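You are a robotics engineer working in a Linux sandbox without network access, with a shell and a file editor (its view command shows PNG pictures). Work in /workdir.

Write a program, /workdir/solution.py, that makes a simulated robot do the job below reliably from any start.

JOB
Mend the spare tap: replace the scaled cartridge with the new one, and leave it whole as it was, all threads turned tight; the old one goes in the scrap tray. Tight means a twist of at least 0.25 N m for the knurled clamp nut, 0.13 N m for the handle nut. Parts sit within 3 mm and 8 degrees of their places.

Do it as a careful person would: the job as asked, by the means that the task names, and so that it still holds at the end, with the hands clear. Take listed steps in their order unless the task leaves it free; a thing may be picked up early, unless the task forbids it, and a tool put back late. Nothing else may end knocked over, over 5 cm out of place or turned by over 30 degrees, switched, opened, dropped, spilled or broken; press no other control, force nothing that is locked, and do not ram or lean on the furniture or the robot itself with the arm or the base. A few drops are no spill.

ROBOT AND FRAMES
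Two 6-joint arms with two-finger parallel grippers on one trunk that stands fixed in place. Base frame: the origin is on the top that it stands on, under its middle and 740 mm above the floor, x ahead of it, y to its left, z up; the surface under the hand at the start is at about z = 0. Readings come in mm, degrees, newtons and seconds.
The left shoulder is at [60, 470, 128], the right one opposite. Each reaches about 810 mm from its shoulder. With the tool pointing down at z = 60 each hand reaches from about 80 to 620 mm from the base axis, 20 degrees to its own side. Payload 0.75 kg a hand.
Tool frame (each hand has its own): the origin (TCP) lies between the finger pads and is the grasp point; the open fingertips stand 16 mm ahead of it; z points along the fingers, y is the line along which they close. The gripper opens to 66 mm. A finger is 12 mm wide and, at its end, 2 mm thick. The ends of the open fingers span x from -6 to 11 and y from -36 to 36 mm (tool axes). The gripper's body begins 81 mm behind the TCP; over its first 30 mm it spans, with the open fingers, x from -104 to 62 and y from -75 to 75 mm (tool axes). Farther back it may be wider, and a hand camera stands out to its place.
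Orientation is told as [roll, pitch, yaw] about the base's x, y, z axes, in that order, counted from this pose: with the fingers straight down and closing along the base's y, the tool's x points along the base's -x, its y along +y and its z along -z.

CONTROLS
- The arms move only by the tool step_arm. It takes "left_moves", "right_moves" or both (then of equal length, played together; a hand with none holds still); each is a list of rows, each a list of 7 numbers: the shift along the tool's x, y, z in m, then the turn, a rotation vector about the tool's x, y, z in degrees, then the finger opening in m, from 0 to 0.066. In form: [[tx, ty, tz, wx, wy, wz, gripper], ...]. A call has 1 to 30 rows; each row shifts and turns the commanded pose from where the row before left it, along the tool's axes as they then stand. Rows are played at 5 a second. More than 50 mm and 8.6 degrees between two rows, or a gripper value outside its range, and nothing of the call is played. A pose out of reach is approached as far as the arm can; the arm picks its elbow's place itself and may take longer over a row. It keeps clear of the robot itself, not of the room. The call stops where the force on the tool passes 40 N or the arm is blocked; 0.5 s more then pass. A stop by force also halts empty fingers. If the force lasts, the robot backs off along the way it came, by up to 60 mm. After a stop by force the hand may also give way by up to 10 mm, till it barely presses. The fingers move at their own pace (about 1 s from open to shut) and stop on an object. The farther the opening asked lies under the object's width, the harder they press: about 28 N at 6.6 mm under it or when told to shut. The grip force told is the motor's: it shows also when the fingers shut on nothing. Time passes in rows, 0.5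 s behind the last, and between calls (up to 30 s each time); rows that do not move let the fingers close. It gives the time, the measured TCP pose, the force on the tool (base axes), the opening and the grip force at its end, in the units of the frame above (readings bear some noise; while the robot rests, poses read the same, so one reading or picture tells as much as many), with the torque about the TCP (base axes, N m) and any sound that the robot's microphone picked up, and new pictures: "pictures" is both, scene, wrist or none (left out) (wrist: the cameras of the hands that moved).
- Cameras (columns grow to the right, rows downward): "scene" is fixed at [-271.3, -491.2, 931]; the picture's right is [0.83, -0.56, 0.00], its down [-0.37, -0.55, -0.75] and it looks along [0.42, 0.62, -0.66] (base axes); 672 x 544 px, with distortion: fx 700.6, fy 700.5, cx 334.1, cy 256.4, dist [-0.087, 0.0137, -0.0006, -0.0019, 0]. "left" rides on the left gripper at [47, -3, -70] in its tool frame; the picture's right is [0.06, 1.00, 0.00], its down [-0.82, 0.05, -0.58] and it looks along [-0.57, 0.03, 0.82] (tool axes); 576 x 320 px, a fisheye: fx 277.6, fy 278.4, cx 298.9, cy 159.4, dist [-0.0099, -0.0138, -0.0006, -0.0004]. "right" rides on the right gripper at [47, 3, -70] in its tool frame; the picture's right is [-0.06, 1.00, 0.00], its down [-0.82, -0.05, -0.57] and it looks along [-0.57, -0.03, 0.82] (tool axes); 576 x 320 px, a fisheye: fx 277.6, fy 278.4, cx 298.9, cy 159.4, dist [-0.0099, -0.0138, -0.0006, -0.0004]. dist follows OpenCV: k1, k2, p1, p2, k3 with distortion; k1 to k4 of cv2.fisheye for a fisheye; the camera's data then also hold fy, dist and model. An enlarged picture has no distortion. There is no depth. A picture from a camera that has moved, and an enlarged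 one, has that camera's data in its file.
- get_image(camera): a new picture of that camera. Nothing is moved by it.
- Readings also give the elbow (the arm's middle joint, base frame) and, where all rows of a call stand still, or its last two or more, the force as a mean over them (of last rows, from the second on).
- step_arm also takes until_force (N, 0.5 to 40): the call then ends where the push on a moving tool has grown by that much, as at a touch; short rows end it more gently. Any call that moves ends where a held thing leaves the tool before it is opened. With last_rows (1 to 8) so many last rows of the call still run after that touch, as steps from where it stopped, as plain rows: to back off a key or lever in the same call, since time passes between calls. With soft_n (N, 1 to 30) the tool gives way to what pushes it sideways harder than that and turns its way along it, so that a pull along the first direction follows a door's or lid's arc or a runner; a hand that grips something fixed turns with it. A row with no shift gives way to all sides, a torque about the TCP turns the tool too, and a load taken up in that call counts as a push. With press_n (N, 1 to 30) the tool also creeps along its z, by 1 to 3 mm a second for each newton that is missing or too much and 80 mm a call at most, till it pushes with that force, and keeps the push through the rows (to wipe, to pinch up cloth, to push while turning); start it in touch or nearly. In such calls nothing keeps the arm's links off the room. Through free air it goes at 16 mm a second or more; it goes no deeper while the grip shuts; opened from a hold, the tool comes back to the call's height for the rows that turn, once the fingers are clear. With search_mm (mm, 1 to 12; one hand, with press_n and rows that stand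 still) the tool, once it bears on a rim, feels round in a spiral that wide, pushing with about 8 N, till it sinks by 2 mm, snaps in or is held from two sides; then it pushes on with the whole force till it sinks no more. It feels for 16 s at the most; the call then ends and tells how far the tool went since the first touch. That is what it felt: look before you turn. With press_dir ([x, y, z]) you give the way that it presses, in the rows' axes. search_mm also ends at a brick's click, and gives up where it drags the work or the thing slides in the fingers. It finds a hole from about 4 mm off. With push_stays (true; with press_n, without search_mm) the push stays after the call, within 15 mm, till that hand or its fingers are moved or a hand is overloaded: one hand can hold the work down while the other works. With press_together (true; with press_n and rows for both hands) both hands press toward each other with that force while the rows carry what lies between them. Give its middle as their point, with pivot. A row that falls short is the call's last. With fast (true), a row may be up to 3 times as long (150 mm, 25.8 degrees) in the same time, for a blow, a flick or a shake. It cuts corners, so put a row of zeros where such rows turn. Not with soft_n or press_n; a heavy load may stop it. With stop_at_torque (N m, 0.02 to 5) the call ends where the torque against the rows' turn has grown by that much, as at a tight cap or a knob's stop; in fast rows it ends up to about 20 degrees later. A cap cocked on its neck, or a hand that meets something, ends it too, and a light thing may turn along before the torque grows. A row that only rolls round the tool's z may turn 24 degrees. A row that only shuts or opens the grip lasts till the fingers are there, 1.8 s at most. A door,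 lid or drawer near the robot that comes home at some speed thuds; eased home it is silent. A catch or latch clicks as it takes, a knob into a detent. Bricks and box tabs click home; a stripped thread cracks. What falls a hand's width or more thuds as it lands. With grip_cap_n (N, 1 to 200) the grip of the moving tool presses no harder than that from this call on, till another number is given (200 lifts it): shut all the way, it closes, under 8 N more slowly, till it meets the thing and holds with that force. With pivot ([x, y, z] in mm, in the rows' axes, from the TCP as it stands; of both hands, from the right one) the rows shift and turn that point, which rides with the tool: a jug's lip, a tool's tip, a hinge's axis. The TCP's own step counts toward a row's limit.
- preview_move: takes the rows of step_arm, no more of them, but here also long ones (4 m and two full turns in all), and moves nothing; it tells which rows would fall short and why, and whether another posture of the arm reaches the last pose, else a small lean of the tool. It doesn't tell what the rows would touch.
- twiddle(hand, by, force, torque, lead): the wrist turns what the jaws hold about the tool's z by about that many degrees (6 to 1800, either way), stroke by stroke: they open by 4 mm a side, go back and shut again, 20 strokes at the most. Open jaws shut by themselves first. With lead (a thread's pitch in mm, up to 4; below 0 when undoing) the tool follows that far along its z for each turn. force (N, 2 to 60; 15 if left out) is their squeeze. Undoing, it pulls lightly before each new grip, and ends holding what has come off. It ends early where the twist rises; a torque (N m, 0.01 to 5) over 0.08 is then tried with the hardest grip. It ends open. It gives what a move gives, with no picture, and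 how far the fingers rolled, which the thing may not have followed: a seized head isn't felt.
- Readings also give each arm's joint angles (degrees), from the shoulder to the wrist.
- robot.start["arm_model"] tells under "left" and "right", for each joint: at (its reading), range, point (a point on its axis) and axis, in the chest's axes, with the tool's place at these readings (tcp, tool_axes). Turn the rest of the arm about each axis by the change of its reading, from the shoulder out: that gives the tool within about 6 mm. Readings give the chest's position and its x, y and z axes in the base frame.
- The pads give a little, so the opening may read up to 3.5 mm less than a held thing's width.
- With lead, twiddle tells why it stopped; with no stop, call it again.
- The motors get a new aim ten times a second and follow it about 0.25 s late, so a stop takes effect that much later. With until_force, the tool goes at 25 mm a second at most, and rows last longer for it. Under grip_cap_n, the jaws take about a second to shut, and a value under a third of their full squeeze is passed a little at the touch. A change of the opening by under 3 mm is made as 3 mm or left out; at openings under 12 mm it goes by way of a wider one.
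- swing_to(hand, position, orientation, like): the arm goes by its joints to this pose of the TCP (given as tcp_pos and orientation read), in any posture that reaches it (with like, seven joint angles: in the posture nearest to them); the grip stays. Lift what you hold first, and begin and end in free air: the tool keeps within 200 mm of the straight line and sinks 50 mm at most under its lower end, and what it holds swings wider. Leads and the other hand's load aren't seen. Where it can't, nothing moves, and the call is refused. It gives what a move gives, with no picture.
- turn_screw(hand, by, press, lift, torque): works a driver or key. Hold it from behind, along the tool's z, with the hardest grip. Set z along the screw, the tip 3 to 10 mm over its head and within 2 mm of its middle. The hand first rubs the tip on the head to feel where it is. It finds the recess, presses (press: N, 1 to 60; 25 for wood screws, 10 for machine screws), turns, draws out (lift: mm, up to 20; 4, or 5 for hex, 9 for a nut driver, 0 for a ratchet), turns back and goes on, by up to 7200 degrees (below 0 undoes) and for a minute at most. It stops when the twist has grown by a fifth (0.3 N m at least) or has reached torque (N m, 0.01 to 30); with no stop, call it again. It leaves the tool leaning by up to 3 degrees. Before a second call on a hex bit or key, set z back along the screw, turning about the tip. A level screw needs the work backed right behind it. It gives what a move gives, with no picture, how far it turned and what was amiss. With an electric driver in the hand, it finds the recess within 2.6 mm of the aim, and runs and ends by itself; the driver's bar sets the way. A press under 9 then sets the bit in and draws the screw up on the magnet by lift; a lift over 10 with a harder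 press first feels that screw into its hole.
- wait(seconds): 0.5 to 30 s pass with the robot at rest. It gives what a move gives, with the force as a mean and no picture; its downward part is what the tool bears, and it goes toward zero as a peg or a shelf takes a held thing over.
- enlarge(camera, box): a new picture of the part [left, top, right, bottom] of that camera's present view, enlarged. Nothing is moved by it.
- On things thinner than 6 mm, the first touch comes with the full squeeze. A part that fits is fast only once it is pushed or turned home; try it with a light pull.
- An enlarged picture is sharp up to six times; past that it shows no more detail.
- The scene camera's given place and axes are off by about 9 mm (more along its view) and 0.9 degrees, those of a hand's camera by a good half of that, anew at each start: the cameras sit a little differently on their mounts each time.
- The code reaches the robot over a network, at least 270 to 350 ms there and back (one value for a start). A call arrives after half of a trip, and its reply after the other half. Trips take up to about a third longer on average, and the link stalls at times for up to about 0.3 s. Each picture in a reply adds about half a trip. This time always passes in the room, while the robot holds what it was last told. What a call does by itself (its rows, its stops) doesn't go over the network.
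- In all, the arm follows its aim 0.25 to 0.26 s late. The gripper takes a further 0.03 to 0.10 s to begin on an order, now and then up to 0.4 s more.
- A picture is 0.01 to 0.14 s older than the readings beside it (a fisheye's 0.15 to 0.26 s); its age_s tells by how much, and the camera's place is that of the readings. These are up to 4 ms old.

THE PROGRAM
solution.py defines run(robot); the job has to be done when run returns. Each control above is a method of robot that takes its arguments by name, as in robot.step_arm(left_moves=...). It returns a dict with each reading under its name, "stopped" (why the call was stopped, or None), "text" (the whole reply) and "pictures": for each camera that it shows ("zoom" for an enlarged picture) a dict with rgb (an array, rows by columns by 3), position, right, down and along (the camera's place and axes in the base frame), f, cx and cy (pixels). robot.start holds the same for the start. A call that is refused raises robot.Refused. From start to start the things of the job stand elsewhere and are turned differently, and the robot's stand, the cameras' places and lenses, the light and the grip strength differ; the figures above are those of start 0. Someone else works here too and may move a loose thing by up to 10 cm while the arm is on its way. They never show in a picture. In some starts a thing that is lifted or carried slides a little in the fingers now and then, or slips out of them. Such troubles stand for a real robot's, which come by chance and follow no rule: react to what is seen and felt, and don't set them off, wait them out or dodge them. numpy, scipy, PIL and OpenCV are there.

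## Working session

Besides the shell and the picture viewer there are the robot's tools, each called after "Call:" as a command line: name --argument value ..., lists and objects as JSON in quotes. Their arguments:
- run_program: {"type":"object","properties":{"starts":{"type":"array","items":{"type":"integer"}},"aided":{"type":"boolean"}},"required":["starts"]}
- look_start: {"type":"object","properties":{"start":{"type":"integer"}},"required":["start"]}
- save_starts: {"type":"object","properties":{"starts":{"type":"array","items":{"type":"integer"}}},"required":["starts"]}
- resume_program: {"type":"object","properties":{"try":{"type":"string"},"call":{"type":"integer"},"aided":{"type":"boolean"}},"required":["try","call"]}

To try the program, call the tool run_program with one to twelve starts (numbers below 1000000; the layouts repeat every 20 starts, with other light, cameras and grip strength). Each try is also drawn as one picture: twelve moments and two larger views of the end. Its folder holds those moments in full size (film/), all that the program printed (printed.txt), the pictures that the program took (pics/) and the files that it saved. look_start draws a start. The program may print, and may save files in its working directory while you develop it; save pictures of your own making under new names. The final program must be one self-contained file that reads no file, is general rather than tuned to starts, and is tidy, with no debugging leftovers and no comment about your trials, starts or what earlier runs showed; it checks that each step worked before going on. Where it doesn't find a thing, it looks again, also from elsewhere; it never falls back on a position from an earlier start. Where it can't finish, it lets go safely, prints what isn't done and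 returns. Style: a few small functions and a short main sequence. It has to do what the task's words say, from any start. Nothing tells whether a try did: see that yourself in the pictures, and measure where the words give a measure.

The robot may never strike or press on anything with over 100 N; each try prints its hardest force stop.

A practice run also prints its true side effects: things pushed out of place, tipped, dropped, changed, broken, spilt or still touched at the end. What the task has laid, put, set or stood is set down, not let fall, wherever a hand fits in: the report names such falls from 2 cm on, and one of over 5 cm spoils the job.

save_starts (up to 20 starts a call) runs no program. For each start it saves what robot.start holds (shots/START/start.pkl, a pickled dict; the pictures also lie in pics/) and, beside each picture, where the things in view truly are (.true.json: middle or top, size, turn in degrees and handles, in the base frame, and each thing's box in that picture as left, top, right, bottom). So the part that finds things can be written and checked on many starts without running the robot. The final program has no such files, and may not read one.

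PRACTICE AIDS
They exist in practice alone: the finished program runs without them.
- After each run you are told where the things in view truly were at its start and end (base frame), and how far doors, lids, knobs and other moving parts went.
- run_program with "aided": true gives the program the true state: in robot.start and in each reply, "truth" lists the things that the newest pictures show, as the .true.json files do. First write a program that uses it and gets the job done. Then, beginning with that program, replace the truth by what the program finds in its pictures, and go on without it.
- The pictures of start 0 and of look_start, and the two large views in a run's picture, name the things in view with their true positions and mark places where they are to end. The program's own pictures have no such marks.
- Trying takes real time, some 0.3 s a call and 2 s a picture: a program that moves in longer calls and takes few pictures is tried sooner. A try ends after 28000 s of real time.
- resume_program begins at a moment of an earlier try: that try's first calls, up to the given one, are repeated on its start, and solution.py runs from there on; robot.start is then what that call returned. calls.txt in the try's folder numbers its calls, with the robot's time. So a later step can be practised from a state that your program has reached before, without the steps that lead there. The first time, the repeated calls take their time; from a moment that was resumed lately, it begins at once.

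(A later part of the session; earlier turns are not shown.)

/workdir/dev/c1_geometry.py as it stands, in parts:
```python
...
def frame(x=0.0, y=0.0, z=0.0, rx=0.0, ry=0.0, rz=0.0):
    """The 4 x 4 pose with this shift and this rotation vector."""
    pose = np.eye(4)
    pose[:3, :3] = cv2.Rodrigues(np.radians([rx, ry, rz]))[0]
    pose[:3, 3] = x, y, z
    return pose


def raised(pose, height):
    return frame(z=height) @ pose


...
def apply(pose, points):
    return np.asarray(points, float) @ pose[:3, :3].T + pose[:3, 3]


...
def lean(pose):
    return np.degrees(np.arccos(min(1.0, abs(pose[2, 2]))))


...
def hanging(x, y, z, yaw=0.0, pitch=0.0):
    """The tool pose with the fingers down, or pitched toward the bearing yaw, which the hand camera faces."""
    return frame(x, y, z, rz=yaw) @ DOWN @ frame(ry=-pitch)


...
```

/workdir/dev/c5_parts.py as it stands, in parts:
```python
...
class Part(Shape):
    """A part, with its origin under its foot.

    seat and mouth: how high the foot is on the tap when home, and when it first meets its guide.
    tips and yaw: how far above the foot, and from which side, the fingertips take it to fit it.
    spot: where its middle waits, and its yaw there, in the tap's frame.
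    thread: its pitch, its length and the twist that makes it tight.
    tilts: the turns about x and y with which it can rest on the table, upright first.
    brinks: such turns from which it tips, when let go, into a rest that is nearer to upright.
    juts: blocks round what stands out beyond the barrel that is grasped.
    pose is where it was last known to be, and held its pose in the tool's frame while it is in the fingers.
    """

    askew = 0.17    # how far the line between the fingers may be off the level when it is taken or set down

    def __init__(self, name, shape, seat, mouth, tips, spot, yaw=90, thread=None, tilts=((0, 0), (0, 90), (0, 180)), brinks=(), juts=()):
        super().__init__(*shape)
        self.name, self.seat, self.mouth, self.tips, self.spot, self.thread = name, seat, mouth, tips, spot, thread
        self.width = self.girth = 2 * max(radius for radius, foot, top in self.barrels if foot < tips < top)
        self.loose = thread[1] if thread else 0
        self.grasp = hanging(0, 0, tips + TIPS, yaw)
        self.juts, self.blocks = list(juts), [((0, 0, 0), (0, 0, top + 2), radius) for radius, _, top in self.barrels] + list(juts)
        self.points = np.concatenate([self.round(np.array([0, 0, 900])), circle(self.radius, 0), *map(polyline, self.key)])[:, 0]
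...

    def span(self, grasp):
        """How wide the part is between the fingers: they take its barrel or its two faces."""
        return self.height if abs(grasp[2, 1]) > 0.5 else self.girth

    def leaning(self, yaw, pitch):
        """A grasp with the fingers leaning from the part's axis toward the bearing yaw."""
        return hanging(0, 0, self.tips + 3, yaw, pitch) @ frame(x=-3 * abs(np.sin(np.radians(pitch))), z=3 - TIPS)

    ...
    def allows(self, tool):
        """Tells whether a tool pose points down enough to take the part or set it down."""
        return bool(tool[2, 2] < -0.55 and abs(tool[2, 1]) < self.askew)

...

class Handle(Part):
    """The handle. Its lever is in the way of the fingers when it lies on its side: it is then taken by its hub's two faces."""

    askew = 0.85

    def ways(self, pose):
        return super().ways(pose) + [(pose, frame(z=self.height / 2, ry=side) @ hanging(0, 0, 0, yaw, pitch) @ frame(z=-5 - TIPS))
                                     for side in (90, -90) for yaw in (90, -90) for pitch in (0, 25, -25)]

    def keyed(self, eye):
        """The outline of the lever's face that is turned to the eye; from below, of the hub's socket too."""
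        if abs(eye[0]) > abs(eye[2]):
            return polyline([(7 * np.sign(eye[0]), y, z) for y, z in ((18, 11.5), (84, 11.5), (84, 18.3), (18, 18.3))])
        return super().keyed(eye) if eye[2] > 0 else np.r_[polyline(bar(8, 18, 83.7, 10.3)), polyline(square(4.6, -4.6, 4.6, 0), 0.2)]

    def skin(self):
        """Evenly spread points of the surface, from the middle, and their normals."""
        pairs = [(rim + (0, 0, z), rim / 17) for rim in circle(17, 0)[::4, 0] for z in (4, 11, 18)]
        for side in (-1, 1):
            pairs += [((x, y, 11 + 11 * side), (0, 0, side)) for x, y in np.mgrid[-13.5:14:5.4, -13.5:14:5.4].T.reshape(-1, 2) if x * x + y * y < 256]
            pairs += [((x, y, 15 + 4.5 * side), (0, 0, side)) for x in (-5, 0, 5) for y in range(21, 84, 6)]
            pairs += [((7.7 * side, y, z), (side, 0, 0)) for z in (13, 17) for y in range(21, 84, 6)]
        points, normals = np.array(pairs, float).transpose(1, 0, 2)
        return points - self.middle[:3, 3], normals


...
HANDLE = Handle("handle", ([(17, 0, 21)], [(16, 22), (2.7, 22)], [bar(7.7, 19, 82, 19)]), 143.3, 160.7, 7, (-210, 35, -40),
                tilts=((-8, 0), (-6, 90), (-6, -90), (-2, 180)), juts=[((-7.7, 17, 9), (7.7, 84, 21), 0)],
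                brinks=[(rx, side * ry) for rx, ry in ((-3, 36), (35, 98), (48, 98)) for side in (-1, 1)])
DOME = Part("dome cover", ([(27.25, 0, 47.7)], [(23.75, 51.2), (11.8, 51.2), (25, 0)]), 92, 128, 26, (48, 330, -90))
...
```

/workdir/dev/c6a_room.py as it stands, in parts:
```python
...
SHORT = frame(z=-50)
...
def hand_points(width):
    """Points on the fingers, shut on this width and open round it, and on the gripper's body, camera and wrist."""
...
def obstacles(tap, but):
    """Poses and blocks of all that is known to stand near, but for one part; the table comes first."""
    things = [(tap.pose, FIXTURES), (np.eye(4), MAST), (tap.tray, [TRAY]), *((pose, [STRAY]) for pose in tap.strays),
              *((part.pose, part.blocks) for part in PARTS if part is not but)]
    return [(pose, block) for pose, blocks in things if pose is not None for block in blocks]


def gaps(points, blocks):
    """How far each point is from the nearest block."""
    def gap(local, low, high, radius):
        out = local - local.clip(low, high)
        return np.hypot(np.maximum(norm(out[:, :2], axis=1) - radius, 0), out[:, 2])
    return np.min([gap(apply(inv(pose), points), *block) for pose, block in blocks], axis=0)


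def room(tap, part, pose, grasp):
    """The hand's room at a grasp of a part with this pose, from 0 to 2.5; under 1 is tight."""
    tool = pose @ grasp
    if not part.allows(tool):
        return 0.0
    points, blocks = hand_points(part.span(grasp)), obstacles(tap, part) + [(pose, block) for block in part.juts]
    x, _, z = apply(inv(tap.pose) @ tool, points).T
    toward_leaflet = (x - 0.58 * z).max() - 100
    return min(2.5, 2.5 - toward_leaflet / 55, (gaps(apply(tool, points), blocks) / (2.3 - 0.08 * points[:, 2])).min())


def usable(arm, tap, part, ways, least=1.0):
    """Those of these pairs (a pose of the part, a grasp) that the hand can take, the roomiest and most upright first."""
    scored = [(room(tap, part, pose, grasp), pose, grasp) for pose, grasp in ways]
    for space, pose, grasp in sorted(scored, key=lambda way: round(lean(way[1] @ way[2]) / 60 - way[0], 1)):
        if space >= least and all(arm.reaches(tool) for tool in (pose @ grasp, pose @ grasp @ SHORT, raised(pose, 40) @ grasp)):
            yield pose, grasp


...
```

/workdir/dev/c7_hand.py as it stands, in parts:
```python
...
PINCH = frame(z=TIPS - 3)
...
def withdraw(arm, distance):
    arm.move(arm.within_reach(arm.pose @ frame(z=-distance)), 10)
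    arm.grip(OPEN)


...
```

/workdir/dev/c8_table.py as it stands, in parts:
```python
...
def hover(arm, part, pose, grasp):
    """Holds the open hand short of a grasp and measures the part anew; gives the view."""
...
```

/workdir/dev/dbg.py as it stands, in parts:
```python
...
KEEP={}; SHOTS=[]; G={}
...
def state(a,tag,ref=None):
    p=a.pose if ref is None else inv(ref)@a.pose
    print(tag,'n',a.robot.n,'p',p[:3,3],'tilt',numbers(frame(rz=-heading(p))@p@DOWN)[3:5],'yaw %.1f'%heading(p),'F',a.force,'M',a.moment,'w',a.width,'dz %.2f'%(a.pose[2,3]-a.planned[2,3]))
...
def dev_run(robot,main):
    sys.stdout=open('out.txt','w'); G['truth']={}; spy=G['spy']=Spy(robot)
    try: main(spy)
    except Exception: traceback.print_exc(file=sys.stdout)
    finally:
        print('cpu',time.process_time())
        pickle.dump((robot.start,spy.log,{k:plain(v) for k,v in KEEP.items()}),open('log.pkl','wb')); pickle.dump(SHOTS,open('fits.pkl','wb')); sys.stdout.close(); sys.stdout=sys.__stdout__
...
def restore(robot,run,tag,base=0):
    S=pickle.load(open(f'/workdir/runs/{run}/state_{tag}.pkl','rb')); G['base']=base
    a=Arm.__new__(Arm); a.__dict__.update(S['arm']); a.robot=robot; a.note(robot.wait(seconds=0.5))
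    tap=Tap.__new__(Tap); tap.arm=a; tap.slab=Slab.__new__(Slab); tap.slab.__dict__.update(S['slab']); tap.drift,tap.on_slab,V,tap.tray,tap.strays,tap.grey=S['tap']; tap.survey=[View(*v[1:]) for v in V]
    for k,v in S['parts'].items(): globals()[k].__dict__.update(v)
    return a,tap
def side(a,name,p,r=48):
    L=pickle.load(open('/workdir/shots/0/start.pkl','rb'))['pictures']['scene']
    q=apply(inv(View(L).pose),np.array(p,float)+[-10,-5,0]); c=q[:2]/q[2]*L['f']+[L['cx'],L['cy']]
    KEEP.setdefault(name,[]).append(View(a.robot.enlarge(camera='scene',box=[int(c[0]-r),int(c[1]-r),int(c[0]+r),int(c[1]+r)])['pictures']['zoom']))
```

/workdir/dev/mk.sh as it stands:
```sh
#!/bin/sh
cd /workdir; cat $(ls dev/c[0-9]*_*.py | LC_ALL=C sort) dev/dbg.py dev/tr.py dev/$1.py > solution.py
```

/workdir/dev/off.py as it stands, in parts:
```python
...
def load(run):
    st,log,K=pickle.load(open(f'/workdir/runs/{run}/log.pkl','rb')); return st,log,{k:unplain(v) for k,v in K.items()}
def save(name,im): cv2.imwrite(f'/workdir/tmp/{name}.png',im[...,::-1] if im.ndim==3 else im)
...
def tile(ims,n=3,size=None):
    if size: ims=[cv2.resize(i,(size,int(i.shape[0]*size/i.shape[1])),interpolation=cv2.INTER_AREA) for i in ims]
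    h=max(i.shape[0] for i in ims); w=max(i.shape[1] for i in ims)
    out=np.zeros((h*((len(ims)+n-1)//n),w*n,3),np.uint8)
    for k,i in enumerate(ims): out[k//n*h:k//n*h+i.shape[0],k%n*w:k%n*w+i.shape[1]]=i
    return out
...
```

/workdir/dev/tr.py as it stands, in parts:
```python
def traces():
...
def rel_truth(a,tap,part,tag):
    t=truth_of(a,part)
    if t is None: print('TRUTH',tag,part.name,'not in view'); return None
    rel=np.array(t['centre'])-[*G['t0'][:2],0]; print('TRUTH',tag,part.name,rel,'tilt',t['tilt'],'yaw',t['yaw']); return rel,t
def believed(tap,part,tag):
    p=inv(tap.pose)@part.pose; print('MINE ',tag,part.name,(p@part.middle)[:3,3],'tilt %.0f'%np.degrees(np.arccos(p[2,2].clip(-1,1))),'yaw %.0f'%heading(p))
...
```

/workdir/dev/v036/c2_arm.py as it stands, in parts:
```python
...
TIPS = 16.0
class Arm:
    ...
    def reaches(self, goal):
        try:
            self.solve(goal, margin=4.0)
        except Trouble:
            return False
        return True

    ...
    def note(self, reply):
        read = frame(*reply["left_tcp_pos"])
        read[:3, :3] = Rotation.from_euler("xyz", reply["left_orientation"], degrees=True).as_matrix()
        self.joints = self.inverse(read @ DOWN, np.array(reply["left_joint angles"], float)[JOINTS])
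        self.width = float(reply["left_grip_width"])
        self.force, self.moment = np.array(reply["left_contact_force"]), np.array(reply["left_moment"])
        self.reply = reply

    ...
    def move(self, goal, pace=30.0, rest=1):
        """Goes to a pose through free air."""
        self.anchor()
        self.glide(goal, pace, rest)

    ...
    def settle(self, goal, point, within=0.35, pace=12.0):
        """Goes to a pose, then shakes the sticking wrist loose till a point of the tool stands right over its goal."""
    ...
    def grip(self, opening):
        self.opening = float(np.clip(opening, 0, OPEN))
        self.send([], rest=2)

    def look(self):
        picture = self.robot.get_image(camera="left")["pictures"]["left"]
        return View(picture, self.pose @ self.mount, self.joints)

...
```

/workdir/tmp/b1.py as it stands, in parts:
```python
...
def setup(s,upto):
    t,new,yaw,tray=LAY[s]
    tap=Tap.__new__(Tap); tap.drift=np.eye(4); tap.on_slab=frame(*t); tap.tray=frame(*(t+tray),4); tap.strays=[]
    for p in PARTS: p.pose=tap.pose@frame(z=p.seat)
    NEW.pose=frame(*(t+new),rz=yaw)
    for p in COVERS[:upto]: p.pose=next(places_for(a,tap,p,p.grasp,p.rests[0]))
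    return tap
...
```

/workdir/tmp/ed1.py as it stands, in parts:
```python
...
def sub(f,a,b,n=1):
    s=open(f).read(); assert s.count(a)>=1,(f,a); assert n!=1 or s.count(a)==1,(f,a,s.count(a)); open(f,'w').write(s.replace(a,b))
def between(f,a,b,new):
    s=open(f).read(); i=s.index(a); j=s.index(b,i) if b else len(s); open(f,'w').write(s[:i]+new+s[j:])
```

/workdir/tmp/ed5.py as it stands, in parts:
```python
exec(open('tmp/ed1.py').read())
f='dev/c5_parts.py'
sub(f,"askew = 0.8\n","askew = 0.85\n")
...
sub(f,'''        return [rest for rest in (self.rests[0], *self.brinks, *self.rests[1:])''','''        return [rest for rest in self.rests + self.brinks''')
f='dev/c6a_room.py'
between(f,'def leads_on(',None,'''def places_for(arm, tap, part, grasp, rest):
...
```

View /workdir/tmp/a.png

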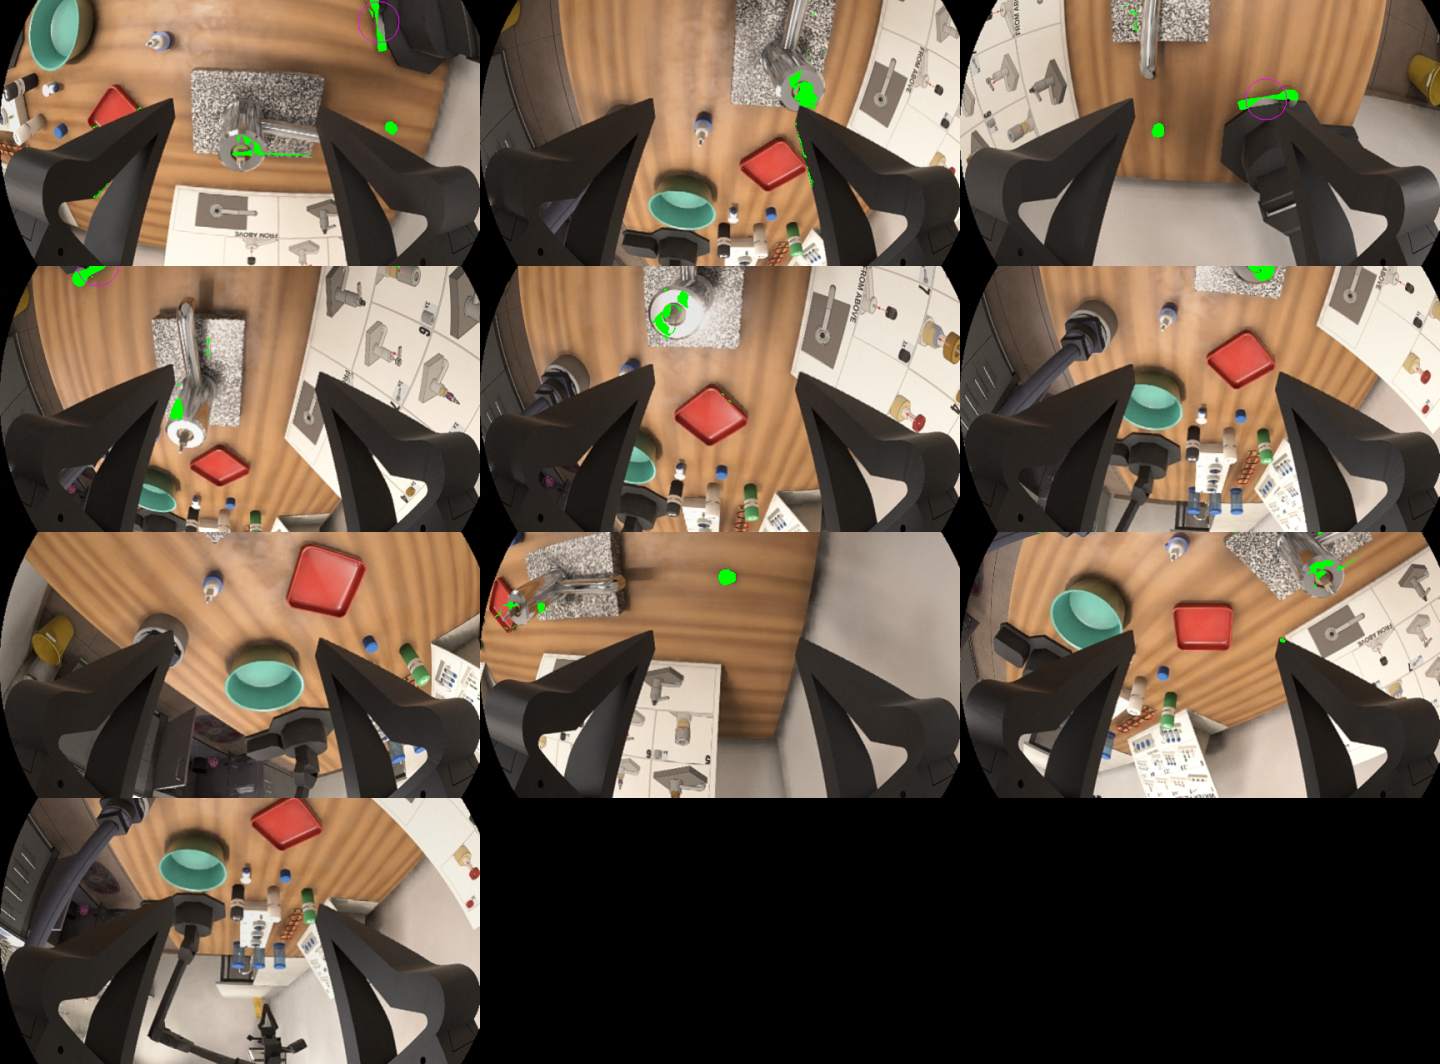

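```bash
cd /workdir && cat tmp/ed1.py | head -20; cat tmp/b2.py; cat tmp/u10.py; python3 - <<'E'
import pickle
s=pickle.load(open('/workdir/shots/0/start.pkl','rb')); print(s['arm_model']['left']['range'])
E
```

```text
import re
def sub(f,a,b,n=1):
    s=open(f).read(); assert s.count(a)>=1,(f,a); assert n!=1 or s.count(a)==1,(f,a,s.count(a)); open(f,'w').write(s.replace(a,b))
def between(f,a,b,new):
    s=open(f).read(); i=s.index(a); j=s.index(b,i) if b else len(s); open(f,'w').write(s[:i]+new+s[j:])
__name__='x'; exec(open('tmp/b1.py').read())
name,N,seed=sys.argv[1],int(sys.argv[2]),int(sys.argv[3]); part=globals()[name]; rng=np.random.default_rng(seed)
def solve(tap):
    steps=[]
    for _ in range(6):
        try: pose,grasp,place=way_up(a,tap,part,part.grasp)
        except Trouble: return steps+['FAIL']
        r=room(tap,part,pose,grasp); tight='!' if r<1 else ''
        if place is None: return steps+['take'+tight]
        steps.append('L%d%s>%d(%d,%d)'%(lean(pose@grasp),tight,np.degrees(np.arccos(place[2,2].clip(-1,1))),*(inv(tap.pose)@place@part.middle)[:2,3].round()))
        if not any(np.isclose(place[2,2],r[2,2],atol=.05) for r in part.rests):
            rest=part.rests[0] if place[2,2]>0.5 else part.rests[1 if place[2,0]<0 else 2]
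            place=frame(*(place@part.middle)[:2,3],rz=heading(place))@rest
        part.pose=place
    return steps+['LOOP']
C=collections.Counter(); n=0
while n<N:
    s=rng.integers(20); tap=setup(s,COVERS.index(part)); k=rng.integers(len(part.rests))
    xy=rng.normal([-40,0],[80,80]); p=tap.pose@frame(*xy,rz=rng.uniform(0,360))@part.rests[k]
    c=apply(p,[0,15,11] if part is HANDLE else part.middle[:3,3]); on=tap.off_slab(c)<-3
    if on: p=raised(p,SLAB_TOP)
    B=obstacles(tap,part)[1:]
    if gaps(apply(raised(p,.5),part.points),B).min()<=0 or xy[0]>100: continue
    n+=1; part.pose=p; t=time.time(); out=solve(tap); C[(k,bool(on),out[-1][:4])]+=1
    print(s,'rest',k,'slab' if on else '    ',rel(tap,part,p),' '.join(out),'%.0fs'%(time.time()-t),flush=True)
print(sorted(C.items()))
exec(open('/workdir/dev/off.py').read())
import pickle,time
S=pickle.load(open('tmp/samples.pkl','rb'))
TAPS={}
def tapof(run,T):
    if run not in TAPS:
        s=pickle.load(open(f'runs/{run}/state_cal.pkl','rb')); tap=Tap.__new__(Tap); tap.slab=Slab.__new__(Slab); tap.slab.__dict__.update(s['slab'])
        V=[View(*v[1:]) for v in s['tap'][2]]; sp=tap.slab.points(list(tap.slab.patches))
        tap.grey=np.median([sample(warmth(v),v.project(sp[None])) for v in V[5:7]+V[8:9]]); tap.drift=np.eye(4); TAPS[run]=tap; print(run,'grey',tap.grey)
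    tap=TAPS[run]; tap.on_slab=T
    for p in PARTS: p.pose=None
    for p in (DOME,OLD): p.pose=T@frame(z=p.seat)
    return tap
def show(T,pose):
    if pose is None: return None
    p=inv(T)@pose; return '%s %s'%((p@HANDLE.middle)[:3,3].round(),Rotation.from_matrix(p[:3,:3]).as_euler('ZXY',degrees=True).round())
_sh=shine; LAST=[0]
def shine(*a):
    r=_sh(*a); LAST[0]=r.max(); return r
if __name__=='__main__':
  ks=[int(a) for a in sys.argv[1:]] or [k for k,s in enumerate(S) if s[2]=='handle' and k<372]
  for k in ks:
    s=S[k]; tap=tapof(s[0],s[3]); t=time.time()
    pose,share=recognise(tap,HANDLE,s[4],[View(*v) for v in s[5]],[View(*v) for v in s[6]])
    print(k,(inv(s[3])@s[4])[:2,3].round(),'R%.0f'%LAST[0],'%.2f'%share,show(s[3],pose),'%.0fs'%(time.time()-t),flush=True)
[[-175.0, 175.0], [-104.0, 70.0], [0.0, 0.0], [2.0, 178.0], [-175.0, 175.0], [-105.0, 126.0], [-175.0, 175.0]]
```

```bash
cd /workdir && mkdir -p dev/v037 && cp dev/c[0-9]*_*.py dev/v037/ && cat > tmp/ed2.py <<'E'
exec(open('tmp/ed1.py').read().split("def between")[0]+"def between(f,a,b,new):\n    s=open(f).read(); i=s.index(a); j=s.index(b,i) if b else len(s); open(f,'w').write(s[:i]+new+s[j:])\n")
f='dev/c5_parts.py'
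sub(f,'''    juts: blocks round what stands out beyond the barrel that is grasped.
''','''    juts: blocks round what may stand in the fingers' way.
''')
sub(f,'''    askew = 0.17    # how far the line between the fingers may be off the level when it is taken or set down
''','''    steep, askew = 0.55, 0.17    # how far the tool must point down, and the line between the fingers may be off the level
''')
between(f,'    def span(self, grasp):','    def leaning','''    def span(self, _):
        """How wide the part is between the fingers at a grasp."""
        return self.girth

''')
sub(f,'bool(tool[2, 2] < -0.55 and','bool(-tool[2, 2] > self.steep and')
between(f,'class Handle(Part):','    def keyed','''class Handle(Part):
    """The handle. To be turned over it is taken by its lever, raised on its hub's rim and let tip."""

    steep, askew = 0.05, 0.8

    def span(self, grasp):
        return self.girth if grasp[1, 3] < 40 else 15.5 if abs(grasp[0, 1]) > 0.5 else 9

    def ways(self, pose):
        leans = ((90, 0), (90, -25), (90, -40), (-90, 0), (-90, 25), (-90, 40), (-90, 50))
        return super().ways(pose) + [(pose, frame(y=66, z=14.7, ry=face) @ hanging(0, 0, 0, *lean_) @ frame(x=-3, z=1 - TIPS))
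                                     for face in (0, 90, 180, 270) for lean_ in leans]

''')
sub(f,'''juts=[((-7.7, 17, 9), (7.7, 84, 21), 0)],
                brinks=[(rx, side * ry) for rx, ry in ((-3, 36), (35, 98), (48, 98)) for side in (-1, 1)])''','''brinks=((25, 0), (42, 0), (58, 0)),
                juts=[((-7.7, 17, 9), (7.7, 84, 21), 0), ((0, 0, 0), (0, 0, 22), 17)])''')
f='dev/c6a_room.py'
sub(f,'''    points, blocks = hand_points(part.span(grasp)), obstacles(tap, part) + [(pose, block) for block in part.juts]
''','''    juts = [(pose, block) for block in part.juts if gaps(apply(tool, [(3, 0, TIPS - 3)]), [(pose, block)]) > 3]
    points, blocks = hand_points(part.span(grasp)), obstacles(tap, part) + juts
''')
E
python3 tmp/ed2.py && sed -i 's/            rest=part.rests\[0\] if place\[2,2\]>0.5 .*/            rest=part.rests[0]/' tmp/b2.py && cat tmp/b1.py | head -30 && timeout 550 python3 tmp/b2.py HANDLE 30 1
```

```text
exec(open('dev/off.py').read())
import time,collections
st,log,K=load('032_start3'); a=Arm(Fake(st))
LAY=pickle.load(open('tmp/layouts.pkl','rb'))
def setup(s,upto):
    t,new,yaw,tray=LAY[s]
    tap=Tap.__new__(Tap); tap.drift=np.eye(4); tap.on_slab=frame(*t); tap.tray=frame(*(t+tray),4); tap.strays=[]
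    for p in PARTS: p.pose=tap.pose@frame(z=p.seat)
    NEW.pose=frame(*(t+new),rz=yaw)
    for p in COVERS[:upto]: p.pose=next(places_for(a,tap,p,p.grasp,p.rests[0]))
    return tap
def rel(tap,part,pose): p=inv(tap.pose)@pose; return '(%d,%d,y%d)'%(*(p@part.middle)[:2,3].round(),round(heading(p)))
if __name__=='__main__':
  for s in range(20):
    t=time.time(); tap=setup(s,5); out=[]; p0=NEW.pose
    txt=' '.join(rel(tap,p,p.pose)+'r%.1f/j%d'%(room(tap,p,p.pose,p.grasp),a.solve(p.pose@p.grasp)[5]) for p in (HANDLE,CLAMP_NUT))
    OLD.pose=tap.tray
    for q in range(0,360,90):
        NEW.pose=p0@frame(rz=q)
        try:
            pose,grasp,place=way_up(a,tap,NEW,NEW.grasp if not near_mast(p0) else None)
            o='ok' if place is None else 'L%d>%s'%(lean(pose@grasp),rel(tap,NEW,place))
            if place is not None:
                NEW.pose=place; o+='s%d'%sum(any(usable(a,tap,NEW,NEW.turned(NEW.pose,NEW.grasp,[u]))) for u in (90,0,-90,180,45,-45))
            out.append(o)
        except Trouble as e: out.append('FAIL')
    print(s,txt,sorted(set(out)),'%.1fs'%(time.time()-t))
16 rest 1 slab (-53,-39,y163) L31>58(-210,0) take 1s
19 rest 0 slab (-63,-63,y94) L22>7(-210,35) take 0s
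0 rest 3 slab (-62,104,y-7) L48>178(-150,-20) L1>178(-150,-20) L1>178(-150,-20) L1>178(-150,-20) L1>178(-150,-20) L1>178(-150,-20) LOOP 4s
14 rest 3      (-191,-14,y100) L1>178(-150,-20) L1>178(-150,-20) L1>178(-150,-20) L1>178(-150,-20) L1>178(-150,-20) L1>178(-150,-20) LOOP 5s
14 rest 2      (-172,13,y-129) L6>90(-150,-20) L46>58(-150,-20) take 1s
9 rest 3      (-159,-9,y-122) L1>178(-150,-20) L1>178(-150,-20) L1>178(-150,-20) L1>178(-150,-20) L1>178(-150,-20) L1>178(-150,-20) LOOP 5s
5 rest 0      (-25,-130,y-61) take 0s
6 rest 0 slab (14,-51,y135) L33>7(-210,35) take 0s
10 rest 0 slab (-61,84,y38) FAIL 1s
1 rest 0 slab (-49,-55,y93) L7>7(-210,35) take 0s
1 rest 1 slab (-2,-83,y-149) L6>90(-150,-20) L31>58(-270,20) take 1s
9 rest 3      (-162,-197,y161) L1>178(-150,-20) L1>178(-150,-20) L1>178(-150,-20) L1>178(-150,-20) L1>178(-150,-20) L1>178(-150,-20) LOOP 5s
11 rest 1      (-120,-100,y102) L6>90(-150,-20) L31>58(-210,0) take 1s
6 rest 3      (-116,1,y28) L21>178(-150,-20) L1>178(-150,-20) L1>178(-150,-20) L1>178(-150,-20) L1>178(-150,-20) L1>178(-150,-20) LOOP 3s
18 rest 0      (-133,67,y106) take 0s
1 rest 3      (-27,-171,y-135) L1>178(-150,-20) L1>178(-150,-20) L1>178(-150,-20) L1>178(-150,-20) L1>178(-150,-20) L1>178(-150,-20) LOOP 4s
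16 rest 2 slab (-59,-50,y142) L6>90(-150,-20) L46>58(-150,-20) take 1s
15 rest 1      (-134,51,y75) L31>58(-270,20) take 1s
7 rest 1      (30,-91,y-70) FAIL 1s
14 rest 2      (-164,13,y10) FAIL 1s
17 rest 3      (-118,-24,y-169) L18>178(-150,-20) L1>178(-150,-20) L1>178(-150,-20) L1>178(-150,-20) L1>178(-150,-20) L1>178(-150,-20) LOOP 4s
9 rest 2 slab (-75,-17,y56) L6>90(-150,-20) L31>58(-150,-20) take 1s
13 rest 2 slab (-63,60,y99) L46>42(-150,-20) take 1s
12 rest 2      (-131,-60,y-17) FAIL 0s
4 rest 3      (-72,-162,y-22) L1>178(-150,-20) L1>178(-150,-20) L1>178(-150,-20) L1>178(-150,-20) L1>178(-150,-20) L1>178(-150,-20) LOOP 3s
17 rest 0      (-153,62,y34) take 0s
5 rest 1 slab (-20,-60,y78) L46>42(-150,-20) take 0s
13 rest 0      (-109,50,y33) L7>7(-210,35) take 0s
17 rest 3      (-237,248,y41) L38>178(-150,-20) L1>178(-150,-20) L1>178(-150,-20) L1>178(-150,-20) L1>178(-150,-20) L1>178(-150,-20) LOOP 4s
2 rest 0 slab (28,-36,y-30) L28>7(-210,35) take 0s
[((np.int64(0), False, 'take'), 4), ((np.int64(0), True, 'FAIL'), 1), ((np.int64(0), True, 'take'), 4), ((np.int64(1), False, 'FAIL'), 1), ((np.int64(1), False, 'take'), 2), ((np.int64(1), True, 'take'), 3), ((np.int64(2), False, 'FAIL'), 2), ((np.int64(2), False, 'take'), 1), ((np.int64(2), True, 'take'), 3), ((np.int64(3), False, 'LOOP'), 8), ((np.int64(3), True, 'LOOP'), 1)]
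```

```bash
cd /workdir && cat > tmp/b4.py <<'E'
__name__='x'; exec(open('tmp/b1.py').read())
tap=setup(int(sys.argv[1]),1); part=HANDLE
W=part.ways(np.eye(4))[-28:]
for pose,g in W[14:21]:
    out=[]
    for yaw in range(0,360,30):
        p=tap.pose@frame(-150,-20,rz=yaw)@part.rests[3]
        out.append('%.1f%s'%(room(tap,part,p,g),'+' if a.reaches(p@g) else '-'))
    print('pick lean %d'%lean(p@g),' '.join(out))
    b=part.brinks[2]
    if part.allows(b@g):
      for spot in ((-150,-20),(-270,20),(-60,-150)):
        out=[]
        for yaw in range(0,360,30):
            p=tap.pose@frame(*spot,rz=yaw)@b
            out.append('%.1f%s'%(room(tap,part,p,g),'+' if a.reaches(p@g) else '-'))
        print('   put lean %d z %d'%(lean(p@g),(p@g)[2,3]),' '.join(out))
E
python3 tmp/b4.py 14
```

```text
pick lean 1 2.5+ 2.5+ 2.5+ 2.5+ 0.0+ 1.4+ 0.3+ 1.7+ 0.0+ 0.0+ 0.0+ 0.3+
pick lean 26 2.3+ 2.3+ 2.3+ 2.3+ 0.0+ 0.0+ 0.0+ 0.3+ 0.0+ 0.0+ 0.0+ 0.0+
pick lean 42 0.6- 0.6- 0.6+ 0.6+ 0.0+ 0.0+ 0.0+ 0.0+ 0.0+ 0.0+ 0.0+ 0.0+
   put lean 82 z 83 0.6- 2.5- 2.5+ 2.5+ 0.0+ 0.0- 0.0- 0.5- 0.0- 0.0+ 0.0+ 0.0+
   put lean 82 z 83 2.5- 2.5+ 2.5+ 2.5+ 2.5+ 0.0- 0.0- 0.0- 1.5+ 0.0+ 0.0+ 2.5-
   put lean 82 z 83 0.0- 0.0- 1.6- 0.0+ 0.0+ 2.0- 0.9- 0.6- 0.6- 0.0- 0.0+ 0.0+
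pick lean 1 2.5+ 2.5+ 2.3+ 2.5+ 2.5+ 2.1+ 2.5+ 2.5+ 0.3+ 2.1+ 1.3+ 1.5+
pick lean 26 2.3+ 2.3+ 2.3+ 2.3+ 0.0+ 0.0+ 0.0- 1.3+ 0.0+ 0.0+ 0.0+ 0.2+
pick lean 42 0.8- 1.4- 1.4+ 1.4+ 0.0+ 0.0+ 0.0- 0.0+ 0.0+ 0.0+ 0.0+ 0.0+
   put lean 82 z 77 0.0- 0.0- 0.0+ 0.0+ 0.0+ 0.0- 0.0- 0.0- 0.0- 0.0+ 0.0+ 0.0+
   put lean 82 z 77 0.0- 0.0+ 0.0+ 0.0+ 0.0+ 0.0- 0.0- 0.0- 0.0+ 0.0+ 0.0+ 0.0-
   put lean 82 z 77 0.0- 0.0- 0.0- 0.0+ 0.0+ 0.0- 0.0- 0.0- 0.0- 0.0- 0.0+ 0.0+
pick lean 52 0.6- 0.7- 0.7+ 0.7+ 0.0+ 0.0+ 0.0- 0.0+ 0.0+ 0.0+ 0.0+ 0.0+
   put lean 72 z 79 0.6- 0.7- 0.7+ 0.7+ 0.0+ 0.0+ 0.0- 0.0- 0.0+ 0.0+ 0.0+ 0.0+
   put lean 72 z 79 0.7- 0.7+ 0.7+ 0.7+ 0.7+ 0.0- 0.0- 0.0+ 0.1+ 0.0+ 0.1+ 0.7-
   put lean 72 z 79 0.0- 0.0- 0.7- 0.0+ 0.0+ 0.7- 0.7- 0.0- 0.0- 0.0+ 0.0+ 0.0+
```

```bash
cd /workdir && grep -h "STATE drop0" runs/037_start4[0235]/out.txt; cat > dev/e14.py <<'E'
def main(robot):
    traces(); a,tap=restore(robot,'037_start42','drop0'); G['t0']=np.array([320,203,0]); part=HANDLE
    part.pose=tap.pose@frame(-134,85,rz=124)@part.rests[3]
    def cap(n,opening):
        a.opening=opening; a.note(robot.step_arm(left_moves=[[0,0,0,0,0,0,opening/1000]]*8,grip_cap_n=n)); print('cap',n,'w',a.width,'g',a.reply['left_grip_force'])
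    for n in (200,6,3,1.5):
        ways=[(part.pose,frame(y=74,z=14.7,ry=180)@hanging(0,0,0,yaw,0)@frame(x=-3,z=3-TIPS)) for yaw in (90,-90)]
        pose,grasp=next(usable(a,tap,part,ways,0.3))
        hover(a,part,pose,grasp); believed(tap,part,'hover'); rel_truth(a,tap,part,'hover')
        a.grip(30); a.move(part.pose@grasp@SHORT); a.settle(part.pose@grasp,PINCH); part.held,part.width=inv(grasp),15.5
        cap(n,0); start=a.pose; state(a,'shut',tap.pose)
        for h in (20,45,70,100):
            a.move(raised(start,h),5); rel_truth(a,tap,part,'lift %d'%h); print('   w',a.width,'g',a.reply['left_grip_force'])
        KEEP.setdefault('V',[]).append(a.look()); side(a,'S',a.pose[:3,3]-[0,0,20])
        r=rel_truth(a,tap,part,'top')
        if r[1]['tilt']<140: break
        a.move(raised(start,1),5); cap(200,30); withdraw(a,50)
    print('DONE')
def run(robot): dev_run(robot,main)
E
sh dev/mk.sh e14
```

```text
STATE drop0 call 137
STATE drop0 call 132
STATE drop0 call 131
STATE drop0 call 136
```

Call:
resume_program --try "037_start42" --call 132 --aided true

```text
start 42: the program ran to its end; ended at 298 s after 5 calls; force stops 0; side effects: none; picture: runs/038_start42/film.png
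truly, at the start (base frame, mm): new cartridge middle [136.0, 37.0, 41.0], turned -163.0 degrees; tap handle middle [320.0, 237.0, 154.0], turned -180.0 degrees; dome cover middle [320.0, 202.0, 117.0], turned 180.0 degrees; handle nut middle [320.0, 203.0, 174.0], turned -180.0 degrees; scrap top [327.0, -46.0, 4.0], turned -112.0 degrees; water filter base middle [320.0, -518.0, 34.0], turned -90.0 degrees; spare tap body middle [320.0, 243.0, 58.0], turned 180.0 degrees; carbon cartridge middle [255.0, -282.0, 50.0], turned -90.0 degrees; sediment cartridge middle [355.0, -282.0, 50.0], turned -90.0 degrees; housing seal middle [455.0, -427.0, 19.0], turned -90.0 degrees; housing seal middle [455.0, -517.0, 19.0], turned -90.0 degrees; seal rest middle [455.0, -517.0, 8.0], turned -90.0 degrees; mineral cartridge middle [455.0, -282.0, 50.0], turned -90.0 degrees; housing seal middle [455.0, -607.0, 19.0], turned -90.0 degrees; leaflet middle [626.0, -517.0, 133.0], turned -90.0 degrees; leaflet middle [607.0, 255.0, 133.0], turned -89.0 degrees
truly, at the end (base frame, mm): new cartridge middle [136.0, 37.0, 41.0], turned -163.0 degrees; tap handle middle [186.0, 288.0, 10.0], turned 124.0 degrees; dome cover middle [320.0, 203.0, 117.0], turned 180.0 degrees; handle nut middle [333.0, 492.0, 9.0], turned -98.0 degrees; scaled cartridge middle [320.0, 205.0, 132.0], turned -180.0 degrees; scrap top [327.0, -46.0, 4.0], turned -112.0 degrees; spare tap body middle [320.0, 243.0, 58.0], turned 180.0 degrees; water filter base middle [320.0, -518.0, 34.0], turned -90.0 degrees; carbon cartridge middle [255.0, -282.0, 50.0], turned -90.0 degrees; sediment cartridge middle [355.0, -282.0, 50.0], turned -90.0 degrees; housing seal middle [455.0, -427.0, 19.0], turned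 -90.0 degrees; housing seal middle [455.0, -517.0, 19.0], turned -90.0 degrees; seal rest middle [455.0, -517.0, 8.0], turned -90.0 degrees; scrap tray middle [327.0, -46.0, 11.0], turned -112.0 degrees; mineral cartridge middle [455.0, -282.0, 50.0], turned -90.0 degrees; housing seal middle [455.0, -607.0, 19.0], turned -90.0 degrees
```

```bash
cd /workdir && tail -12 runs/038_start42/out.txt | cut -c1-200; cat > tmp/v2.py <<'E'
exec(open('/workdir/dev/off.py').read())
st,log,K=load('037_start41')
for i in list(range(209,212))+list(range(236,241))+list(range(427,446)):
    n,k,r=log[i]
    if n=='step_arm': print(i+1,len(k['left_moves']),r['left_tcp_pos'],r['left_contact_force'],r['left_grip_width'],r['left_grip_force'])
E
python3 tmp/v2.py
```

```text
 fit 3 handle off [-20.16 -15.38   0.02   0.16   0.17  -6.56] share 0.16
Traceback (most recent call last):
  File "solution.py", line 1578, in dev_run
    try: main(spy)
         ~~~~^^^^^
  File "solution.py", line 1669, in main
    hover(a,part,pose,grasp); believed(tap,part,'hover'); rel_truth(a,tap,part,'hover')
    ~~~~~^^^^^^^^^^^^^^^^^^^
  File "solution.py", line 1373, in hover
    raise Trouble(f"the {part.name} is not where it was")
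<run_path>.Trouble: the handle is not where it was
cpu 1.855157495
210 2 [163.3, 184.1, 19.7] [1.5, -2.8, 5.4] 31.9 32.9
211 5 [165.5, 184.8, 49.1] [-0.4, -0.4, -0.2] 0.0 25.7
237 2 [185.1, 163.9, 32.1] [-0.3, -3.2, -0.3] 33.1 33.3
238 5 [184.5, 164.9, 60.0] [-0.2, -0.7, -5.0] 33.1 33.5
239 13 [184.4, 168.7, 175.5] [-0.6, 2.0, 0.1] 0.0 25.4
241 2 [184.4, 168.7, 175.5] [0.5, 2.6, -0.4] 47.5 0.1
428 2 [50.5, 168.4, 19.3] [0.0, -3.0, -0.3] 31.9 32.9
429 5 [52.2, 168.7, 49.1] [0.6, -0.9, -4.4] 31.9 33.2
430 3 [51.0, 169.2, 49.8] [0.7, -5.8, -2.2] 31.9 32.9
432 3 [52.1, 169.3, 28.5] [-1.0, 1.0, 2.6] 31.9 33.0
433 2 [52.0, 170.2, 25.1] [-0.4, -0.6, 2.7] 31.9 33.3
434 2 [51.7, 171.0, 22.9] [-0.6, -0.2, 2.8] 31.9 32.7
435 2 [51.9, 171.1, 20.9] [-1.3, 1.0, 1.3] 31.9 32.9
436 2 [52.0, 170.6, 20.6] [-0.2, -0.6, 2.2] 31.9 33.4
437 2 [52.3, 170.0, 19.9] [0.0, 0.1, 2.3] 31.9 32.6
438 2 [52.2, 170.0, 19.4] [0.0, -1.2, 3.1] 31.9 33.2
439 2 [51.7, 169.8, 18.2] [0.0, 2.0, 7.3] 31.9 32.6
440 2 [51.2, 169.1, 17.3] [-0.4, 0.5, 8.1] 31.9 32.7
441 2 [50.8, 168.8, 16.5] [0.5, 0.7, 9.5] 31.9 32.7
442 2 [50.8, 168.7, 16.4] [-0.9, 2.5, 13.6] 31.9 32.5
443 2 [51.4, 168.7, 16.3] [0.2, -1.3, -0.5] 31.9 32.6
444 2 [52.3, 168.3, 16.3] [-0.8, 0.6, -1.5] 48.0 0.1
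445 7 [59.9, 175.4, 63.4] [-1.1, -1.1, -4.3] 48.0 0.0
446 2 [61.4, 174.9, 64.5] [0.0, 0.3, -3.8] 66.0 0.0
```

```bash
cd /workdir && head -8 runs/038_start42/out.txt | cut -c1-150; python3 - <<'E'
exec(open('/workdir/dev/off.py').read())
save('a',tile([cv2.imread(f'runs/038_start42/fit00{k}.jpg')[...,::-1] for k in range(4)],4,330))
E
```

```text
 fit 0 handle off [ 1.58  0.64 -0.06  0.04 -0.08 -0.35] share 0.26
 fit 1 handle off [ 0.33 -0.08 -0.32  0.1  -0.11 -0.61] share 0.24
 fit 2 handle off [-20.32 -15.92  -0.03   0.25   0.13  -8.12] share 0.13
 fit 3 handle off [-20.16 -15.38   0.02   0.16   0.17  -6.56] share 0.16
Traceback (most recent call last):
  File "solution.py", line 1578, in dev_run
    try: main(spy)
         ~~~~^^^^^
```

View /workdir/tmp/a.png

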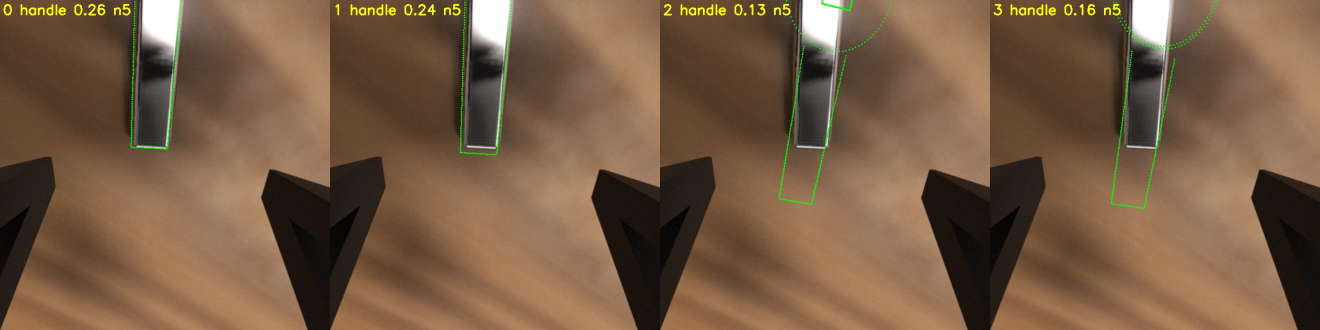

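```bash
cd /workdir && sed -i 's/for yaw in (90,-90)\]/for yaw in (-90,)]/' dev/e14.py && sh dev/mk.sh e14
```

```text
(no output)
```

Call:
resume_program --try "037_start42" --call 132 --aided true

```text
start 42: the program ran to its end; ended at 322 s after 26 calls; force stops 0; side effects: tp lever is still touched; picture: runs/039_start42/film.png
truly, at the start (base frame, mm): new cartridge middle [136.0, 37.0, 41.0], turned -163.0 degrees; tap handle middle [320.0, 237.0, 154.0], turned -180.0 degrees; dome cover middle [320.0, 202.0, 117.0], turned 180.0 degrees; handle nut middle [320.0, 203.0, 174.0], turned -180.0 degrees; scrap top [327.0, -46.0, 4.0], turned -112.0 degrees; water filter base middle [320.0, -518.0, 34.0], turned -90.0 degrees; spare tap body middle [320.0, 243.0, 58.0], turned 180.0 degrees; carbon cartridge middle [255.0, -282.0, 50.0], turned -90.0 degrees; sediment cartridge middle [355.0, -282.0, 50.0], turned -90.0 degrees; housing seal middle [455.0, -427.0, 19.0], turned -90.0 degrees; housing seal middle [455.0, -517.0, 19.0], turned -90.0 degrees; seal rest middle [455.0, -517.0, 8.0], turned -90.0 degrees; mineral cartridge middle [455.0, -282.0, 50.0], turned -90.0 degrees; housing seal middle [455.0, -607.0, 19.0], turned -90.0 degrees; leaflet middle [626.0, -517.0, 133.0], turned -90.0 degrees; leaflet middle [607.0, 255.0, 133.0], turned -89.0 degrees
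truly, at the end (base frame, mm): new cartridge middle [136.0, 37.0, 41.0], turned -163.0 degrees; stop ring middle [320.0, 203.0, 132.0], turned -180.0 degrees; tap handle middle [185.0, 288.0, 81.0], turned 123.0 degrees; dome cover middle [320.0, 203.0, 117.0], turned 180.0 degrees; handle nut middle [333.0, 492.0, 9.0], turned -98.0 degrees; scaled cartridge middle [320.0, 205.0, 132.0], turned -180.0 degrees; scrap top [327.0, -46.0, 4.0], turned -112.0 degrees; spare tap body middle [320.0, 243.0, 58.0], turned 180.0 degrees; water filter base middle [320.0, -518.0, 34.0], turned -90.0 degrees; carbon cartridge middle [255.0, -282.0, 50.0], turned -90.0 degrees; sediment cartridge middle [355.0, -282.0, 50.0], turned -90.0 degrees; housing seal middle [455.0, -427.0, 19.0], turned -90.0 degrees; housing seal middle [455.0, -517.0, 19.0], turned -90.0 degrees; seal rest middle [455.0, -517.0, 8.0], turned -90.0 degrees; mineral cartridge middle [455.0, -282.0, 50.0], turned -90.0 degrees; scrap tray middle [327.0, -46.0, 11.0], turned -112.0 degrees
```

```bash
cd /workdir && cut -c1-160 runs/039_start42/out.txt | head -70
```

```text
 fit 0 handle off [ 1.35  0.87  0.4   0.78 -1.2  -0.17] share 0.88
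 fit 1 handle off [ 1.57  0.8   1.08  0.96 -1.48  0.15] share 0.70
MINE  hover handle [-132.66   85.88   10.82] tilt 177 yaw 124
TRUTH hover handle [-134.   85.   10.] tilt 177 yaw 124.0
cap 200 w 17.1 g 32.8
shut n 20 p [-165.2    63.98   16.73] tilt [ 0.23 -3.73] yaw 33.1 F [ 0.5 -2.5 -0.5] M [-0.02 -0.05 -0.05] w 17.1 dz -0.01
TRUTH lift 20 handle [-135.   86.   29.] tilt 177 yaw 123.0
   w 17.1 g 32.8
TRUTH lift 45 handle [-134.   87.   54.] tilt 177 yaw 123.0
   w 17.1 g 32.7
TRUTH lift 70 handle [-135.   85.   81.] tilt 177 yaw 123.0
   w 17.1 g 32.9
Traceback (most recent call last):
  File "solution.py", line 1578, in dev_run
    try: main(spy)
         ~~~~^^^^^
  File "solution.py", line 1673, in main
    a.move(raised(start,h),5); rel_truth(a,tap,part,'lift %d'%h); print('   w',a.width,'g',a.reply['left_grip_force'])
    ~~~~~~^^^^^^^^^^^^^^^^^^^
  File "solution.py", line 272, in move
    self.glide(goal, pace, rest)
    ~~~~~~~~~~^^^^^^^^^^^^^^^^^^
  File "solution.py", line 262, in glide
    for self.plan in self.line(goal, pace):
                     ~~~~~~~~~^^^^^^^^^^^^
  File "solution.py", line 246, in line
    start, turn = self.planned, self.solve(goal) - self.plan
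                                ~~~~~~~~~~^^^^^^
  File "solution.py", line 187, in solve
    raise Trouble("a pose is out of reach")
<run_path>.Trouble: a pose is out of reach
cpu 1.5921982
```

```bash
cd /workdir && sed -i 's/for n in (200,6,3,1.5)/for n in (6,3,1.5)/; s/a.move(raised(start,h),5); rel_truth/a.move(a.within_reach(raised(start,h)),5); rel_truth/' dev/e14.py && sh dev/mk.sh e14
```

```text
(no output)
```

Call:
resume_program --try "037_start42" --call 132 --aided true

```text
start 42: the program ran to its end; ended at 365 s after 54 calls; force stops 0; side effects: tp lever is still touched; picture: runs/040_start42/film.png
truly, at the start (base frame, mm): new cartridge middle [136.0, 37.0, 41.0], turned -163.0 degrees; tap handle middle [320.0, 237.0, 154.0], turned -180.0 degrees; dome cover middle [320.0, 202.0, 117.0], turned 180.0 degrees; handle nut middle [320.0, 203.0, 174.0], turned -180.0 degrees; scrap top [327.0, -46.0, 4.0], turned -112.0 degrees; water filter base middle [320.0, -518.0, 34.0], turned -90.0 degrees; spare tap body middle [320.0, 243.0, 58.0], turned 180.0 degrees; carbon cartridge middle [255.0, -282.0, 50.0], turned -90.0 degrees; sediment cartridge middle [355.0, -282.0, 50.0], turned -90.0 degrees; housing seal middle [455.0, -427.0, 19.0], turned -90.0 degrees; housing seal middle [455.0, -517.0, 19.0], turned -90.0 degrees; seal rest middle [455.0, -517.0, 8.0], turned -90.0 degrees; mineral cartridge middle [455.0, -282.0, 50.0], turned -90.0 degrees; housing seal middle [455.0, -607.0, 19.0], turned -90.0 degrees; leaflet middle [626.0, -517.0, 133.0], turned -90.0 degrees; leaflet middle [607.0, 255.0, 133.0], turned -89.0 degrees
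truly, at the end (base frame, mm): new cartridge middle [136.0, 37.0, 41.0], turned -163.0 degrees; stop ring middle [320.0, 203.0, 132.0], turned -180.0 degrees; tap handle middle [179.0, 258.0, 70.0], turned 123.0 degrees; dome cover middle [320.0, 203.0, 117.0], turned 180.0 degrees; scaled cartridge middle [320.0, 205.0, 132.0], turned -180.0 degrees; scrap top [327.0, -46.0, 4.0], turned -112.0 degrees; spare tap body middle [320.0, 243.0, 58.0], turned 180.0 degrees; water filter base middle [320.0, -518.0, 34.0], turned -90.0 degrees; carbon cartridge middle [255.0, -282.0, 50.0], turned -90.0 degrees; sediment cartridge middle [355.0, -282.0, 50.0], turned -90.0 degrees; housing seal middle [455.0, -427.0, 19.0], turned -90.0 degrees; housing seal middle [455.0, -517.0, 19.0], turned -90.0 degrees; scrap tray middle [327.0, -46.0, 11.0], turned -112.0 degrees; seal rest middle [455.0, -517.0, 8.0], turned -90.0 degrees; mineral cartridge middle [455.0, -282.0, 50.0], turned -90.0 degrees; housing seal middle [455.0, -607.0, 19.0], turned -90.0 degrees
```

```bash
cd /workdir && cut -c1-160 runs/040_start42/out.txt | grep -v " fit " | head -70
```

```text
MINE  hover handle [-132.65   85.93   10.78] tilt 177 yaw 124
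TRUTH hover handle [-134.   85.   10.] tilt 177 yaw 124.0
cap 6 w 17.8 g 6.9
shut n 12 p [-164.46   64.21   17.22] tilt [ 0.33 -3.63] yaw 33.9 F [ 0.4 -1.6  5.6] M [0.09 0.15 0.07] w 17.8 dz 0.31
TRUTH lift 20 handle [-135.   87.   28.] tilt 177 yaw 124.0
   w 17.8 g 6.6
TRUTH lift 45 handle [-134.   86.   56.] tilt 177 yaw 124.0
   w 17.8 g 7.4
TRUTH lift 70 handle [-135.   86.   80.] tilt 177 yaw 124.0
   w 17.8 g 6.7
TRUTH lift 100 handle [-126.   68.  112.] tilt 177 yaw 124.0
   w 17.8 g 6.6
TRUTH top handle [-126.   68.  112.] tilt 177 yaw 124.0
cap 200 w 29.7 g 0.0
MINE  hover handle [-132.41   85.66   10.62] tilt 176 yaw 124
TRUTH hover handle [-134.   85.   10.] tilt 177 yaw 124.0
cap 3 w 17.8 g 3.7
shut n 43 p [-164.67   63.     17.43] tilt [ 0.23 -3.64] yaw 33.3 F [-0.9  0.8 -0.6] M [-0.11 -0.06 -0.07] w 17.8 dz 0.20
TRUTH lift 20 handle [-133.   85.   19.] tilt 170 yaw 123.0
   w 17.8 g 3.8
TRUTH lift 45 handle [-137.   82.   33.] tilt 152 yaw 123.0
   w 17.8 g 3.8
TRUTH lift 70 handle [-144.   77.   44.] tilt 131 yaw 123.0
   w 17.8 g 3.9
TRUTH lift 100 handle [-140.   56.   71.] tilt 122 yaw 123.0
   w 17.8 g 4.1
TRUTH top handle [-140.   55.   70.] tilt 121 yaw 123.0
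DONE
cpu 2.1549352
```

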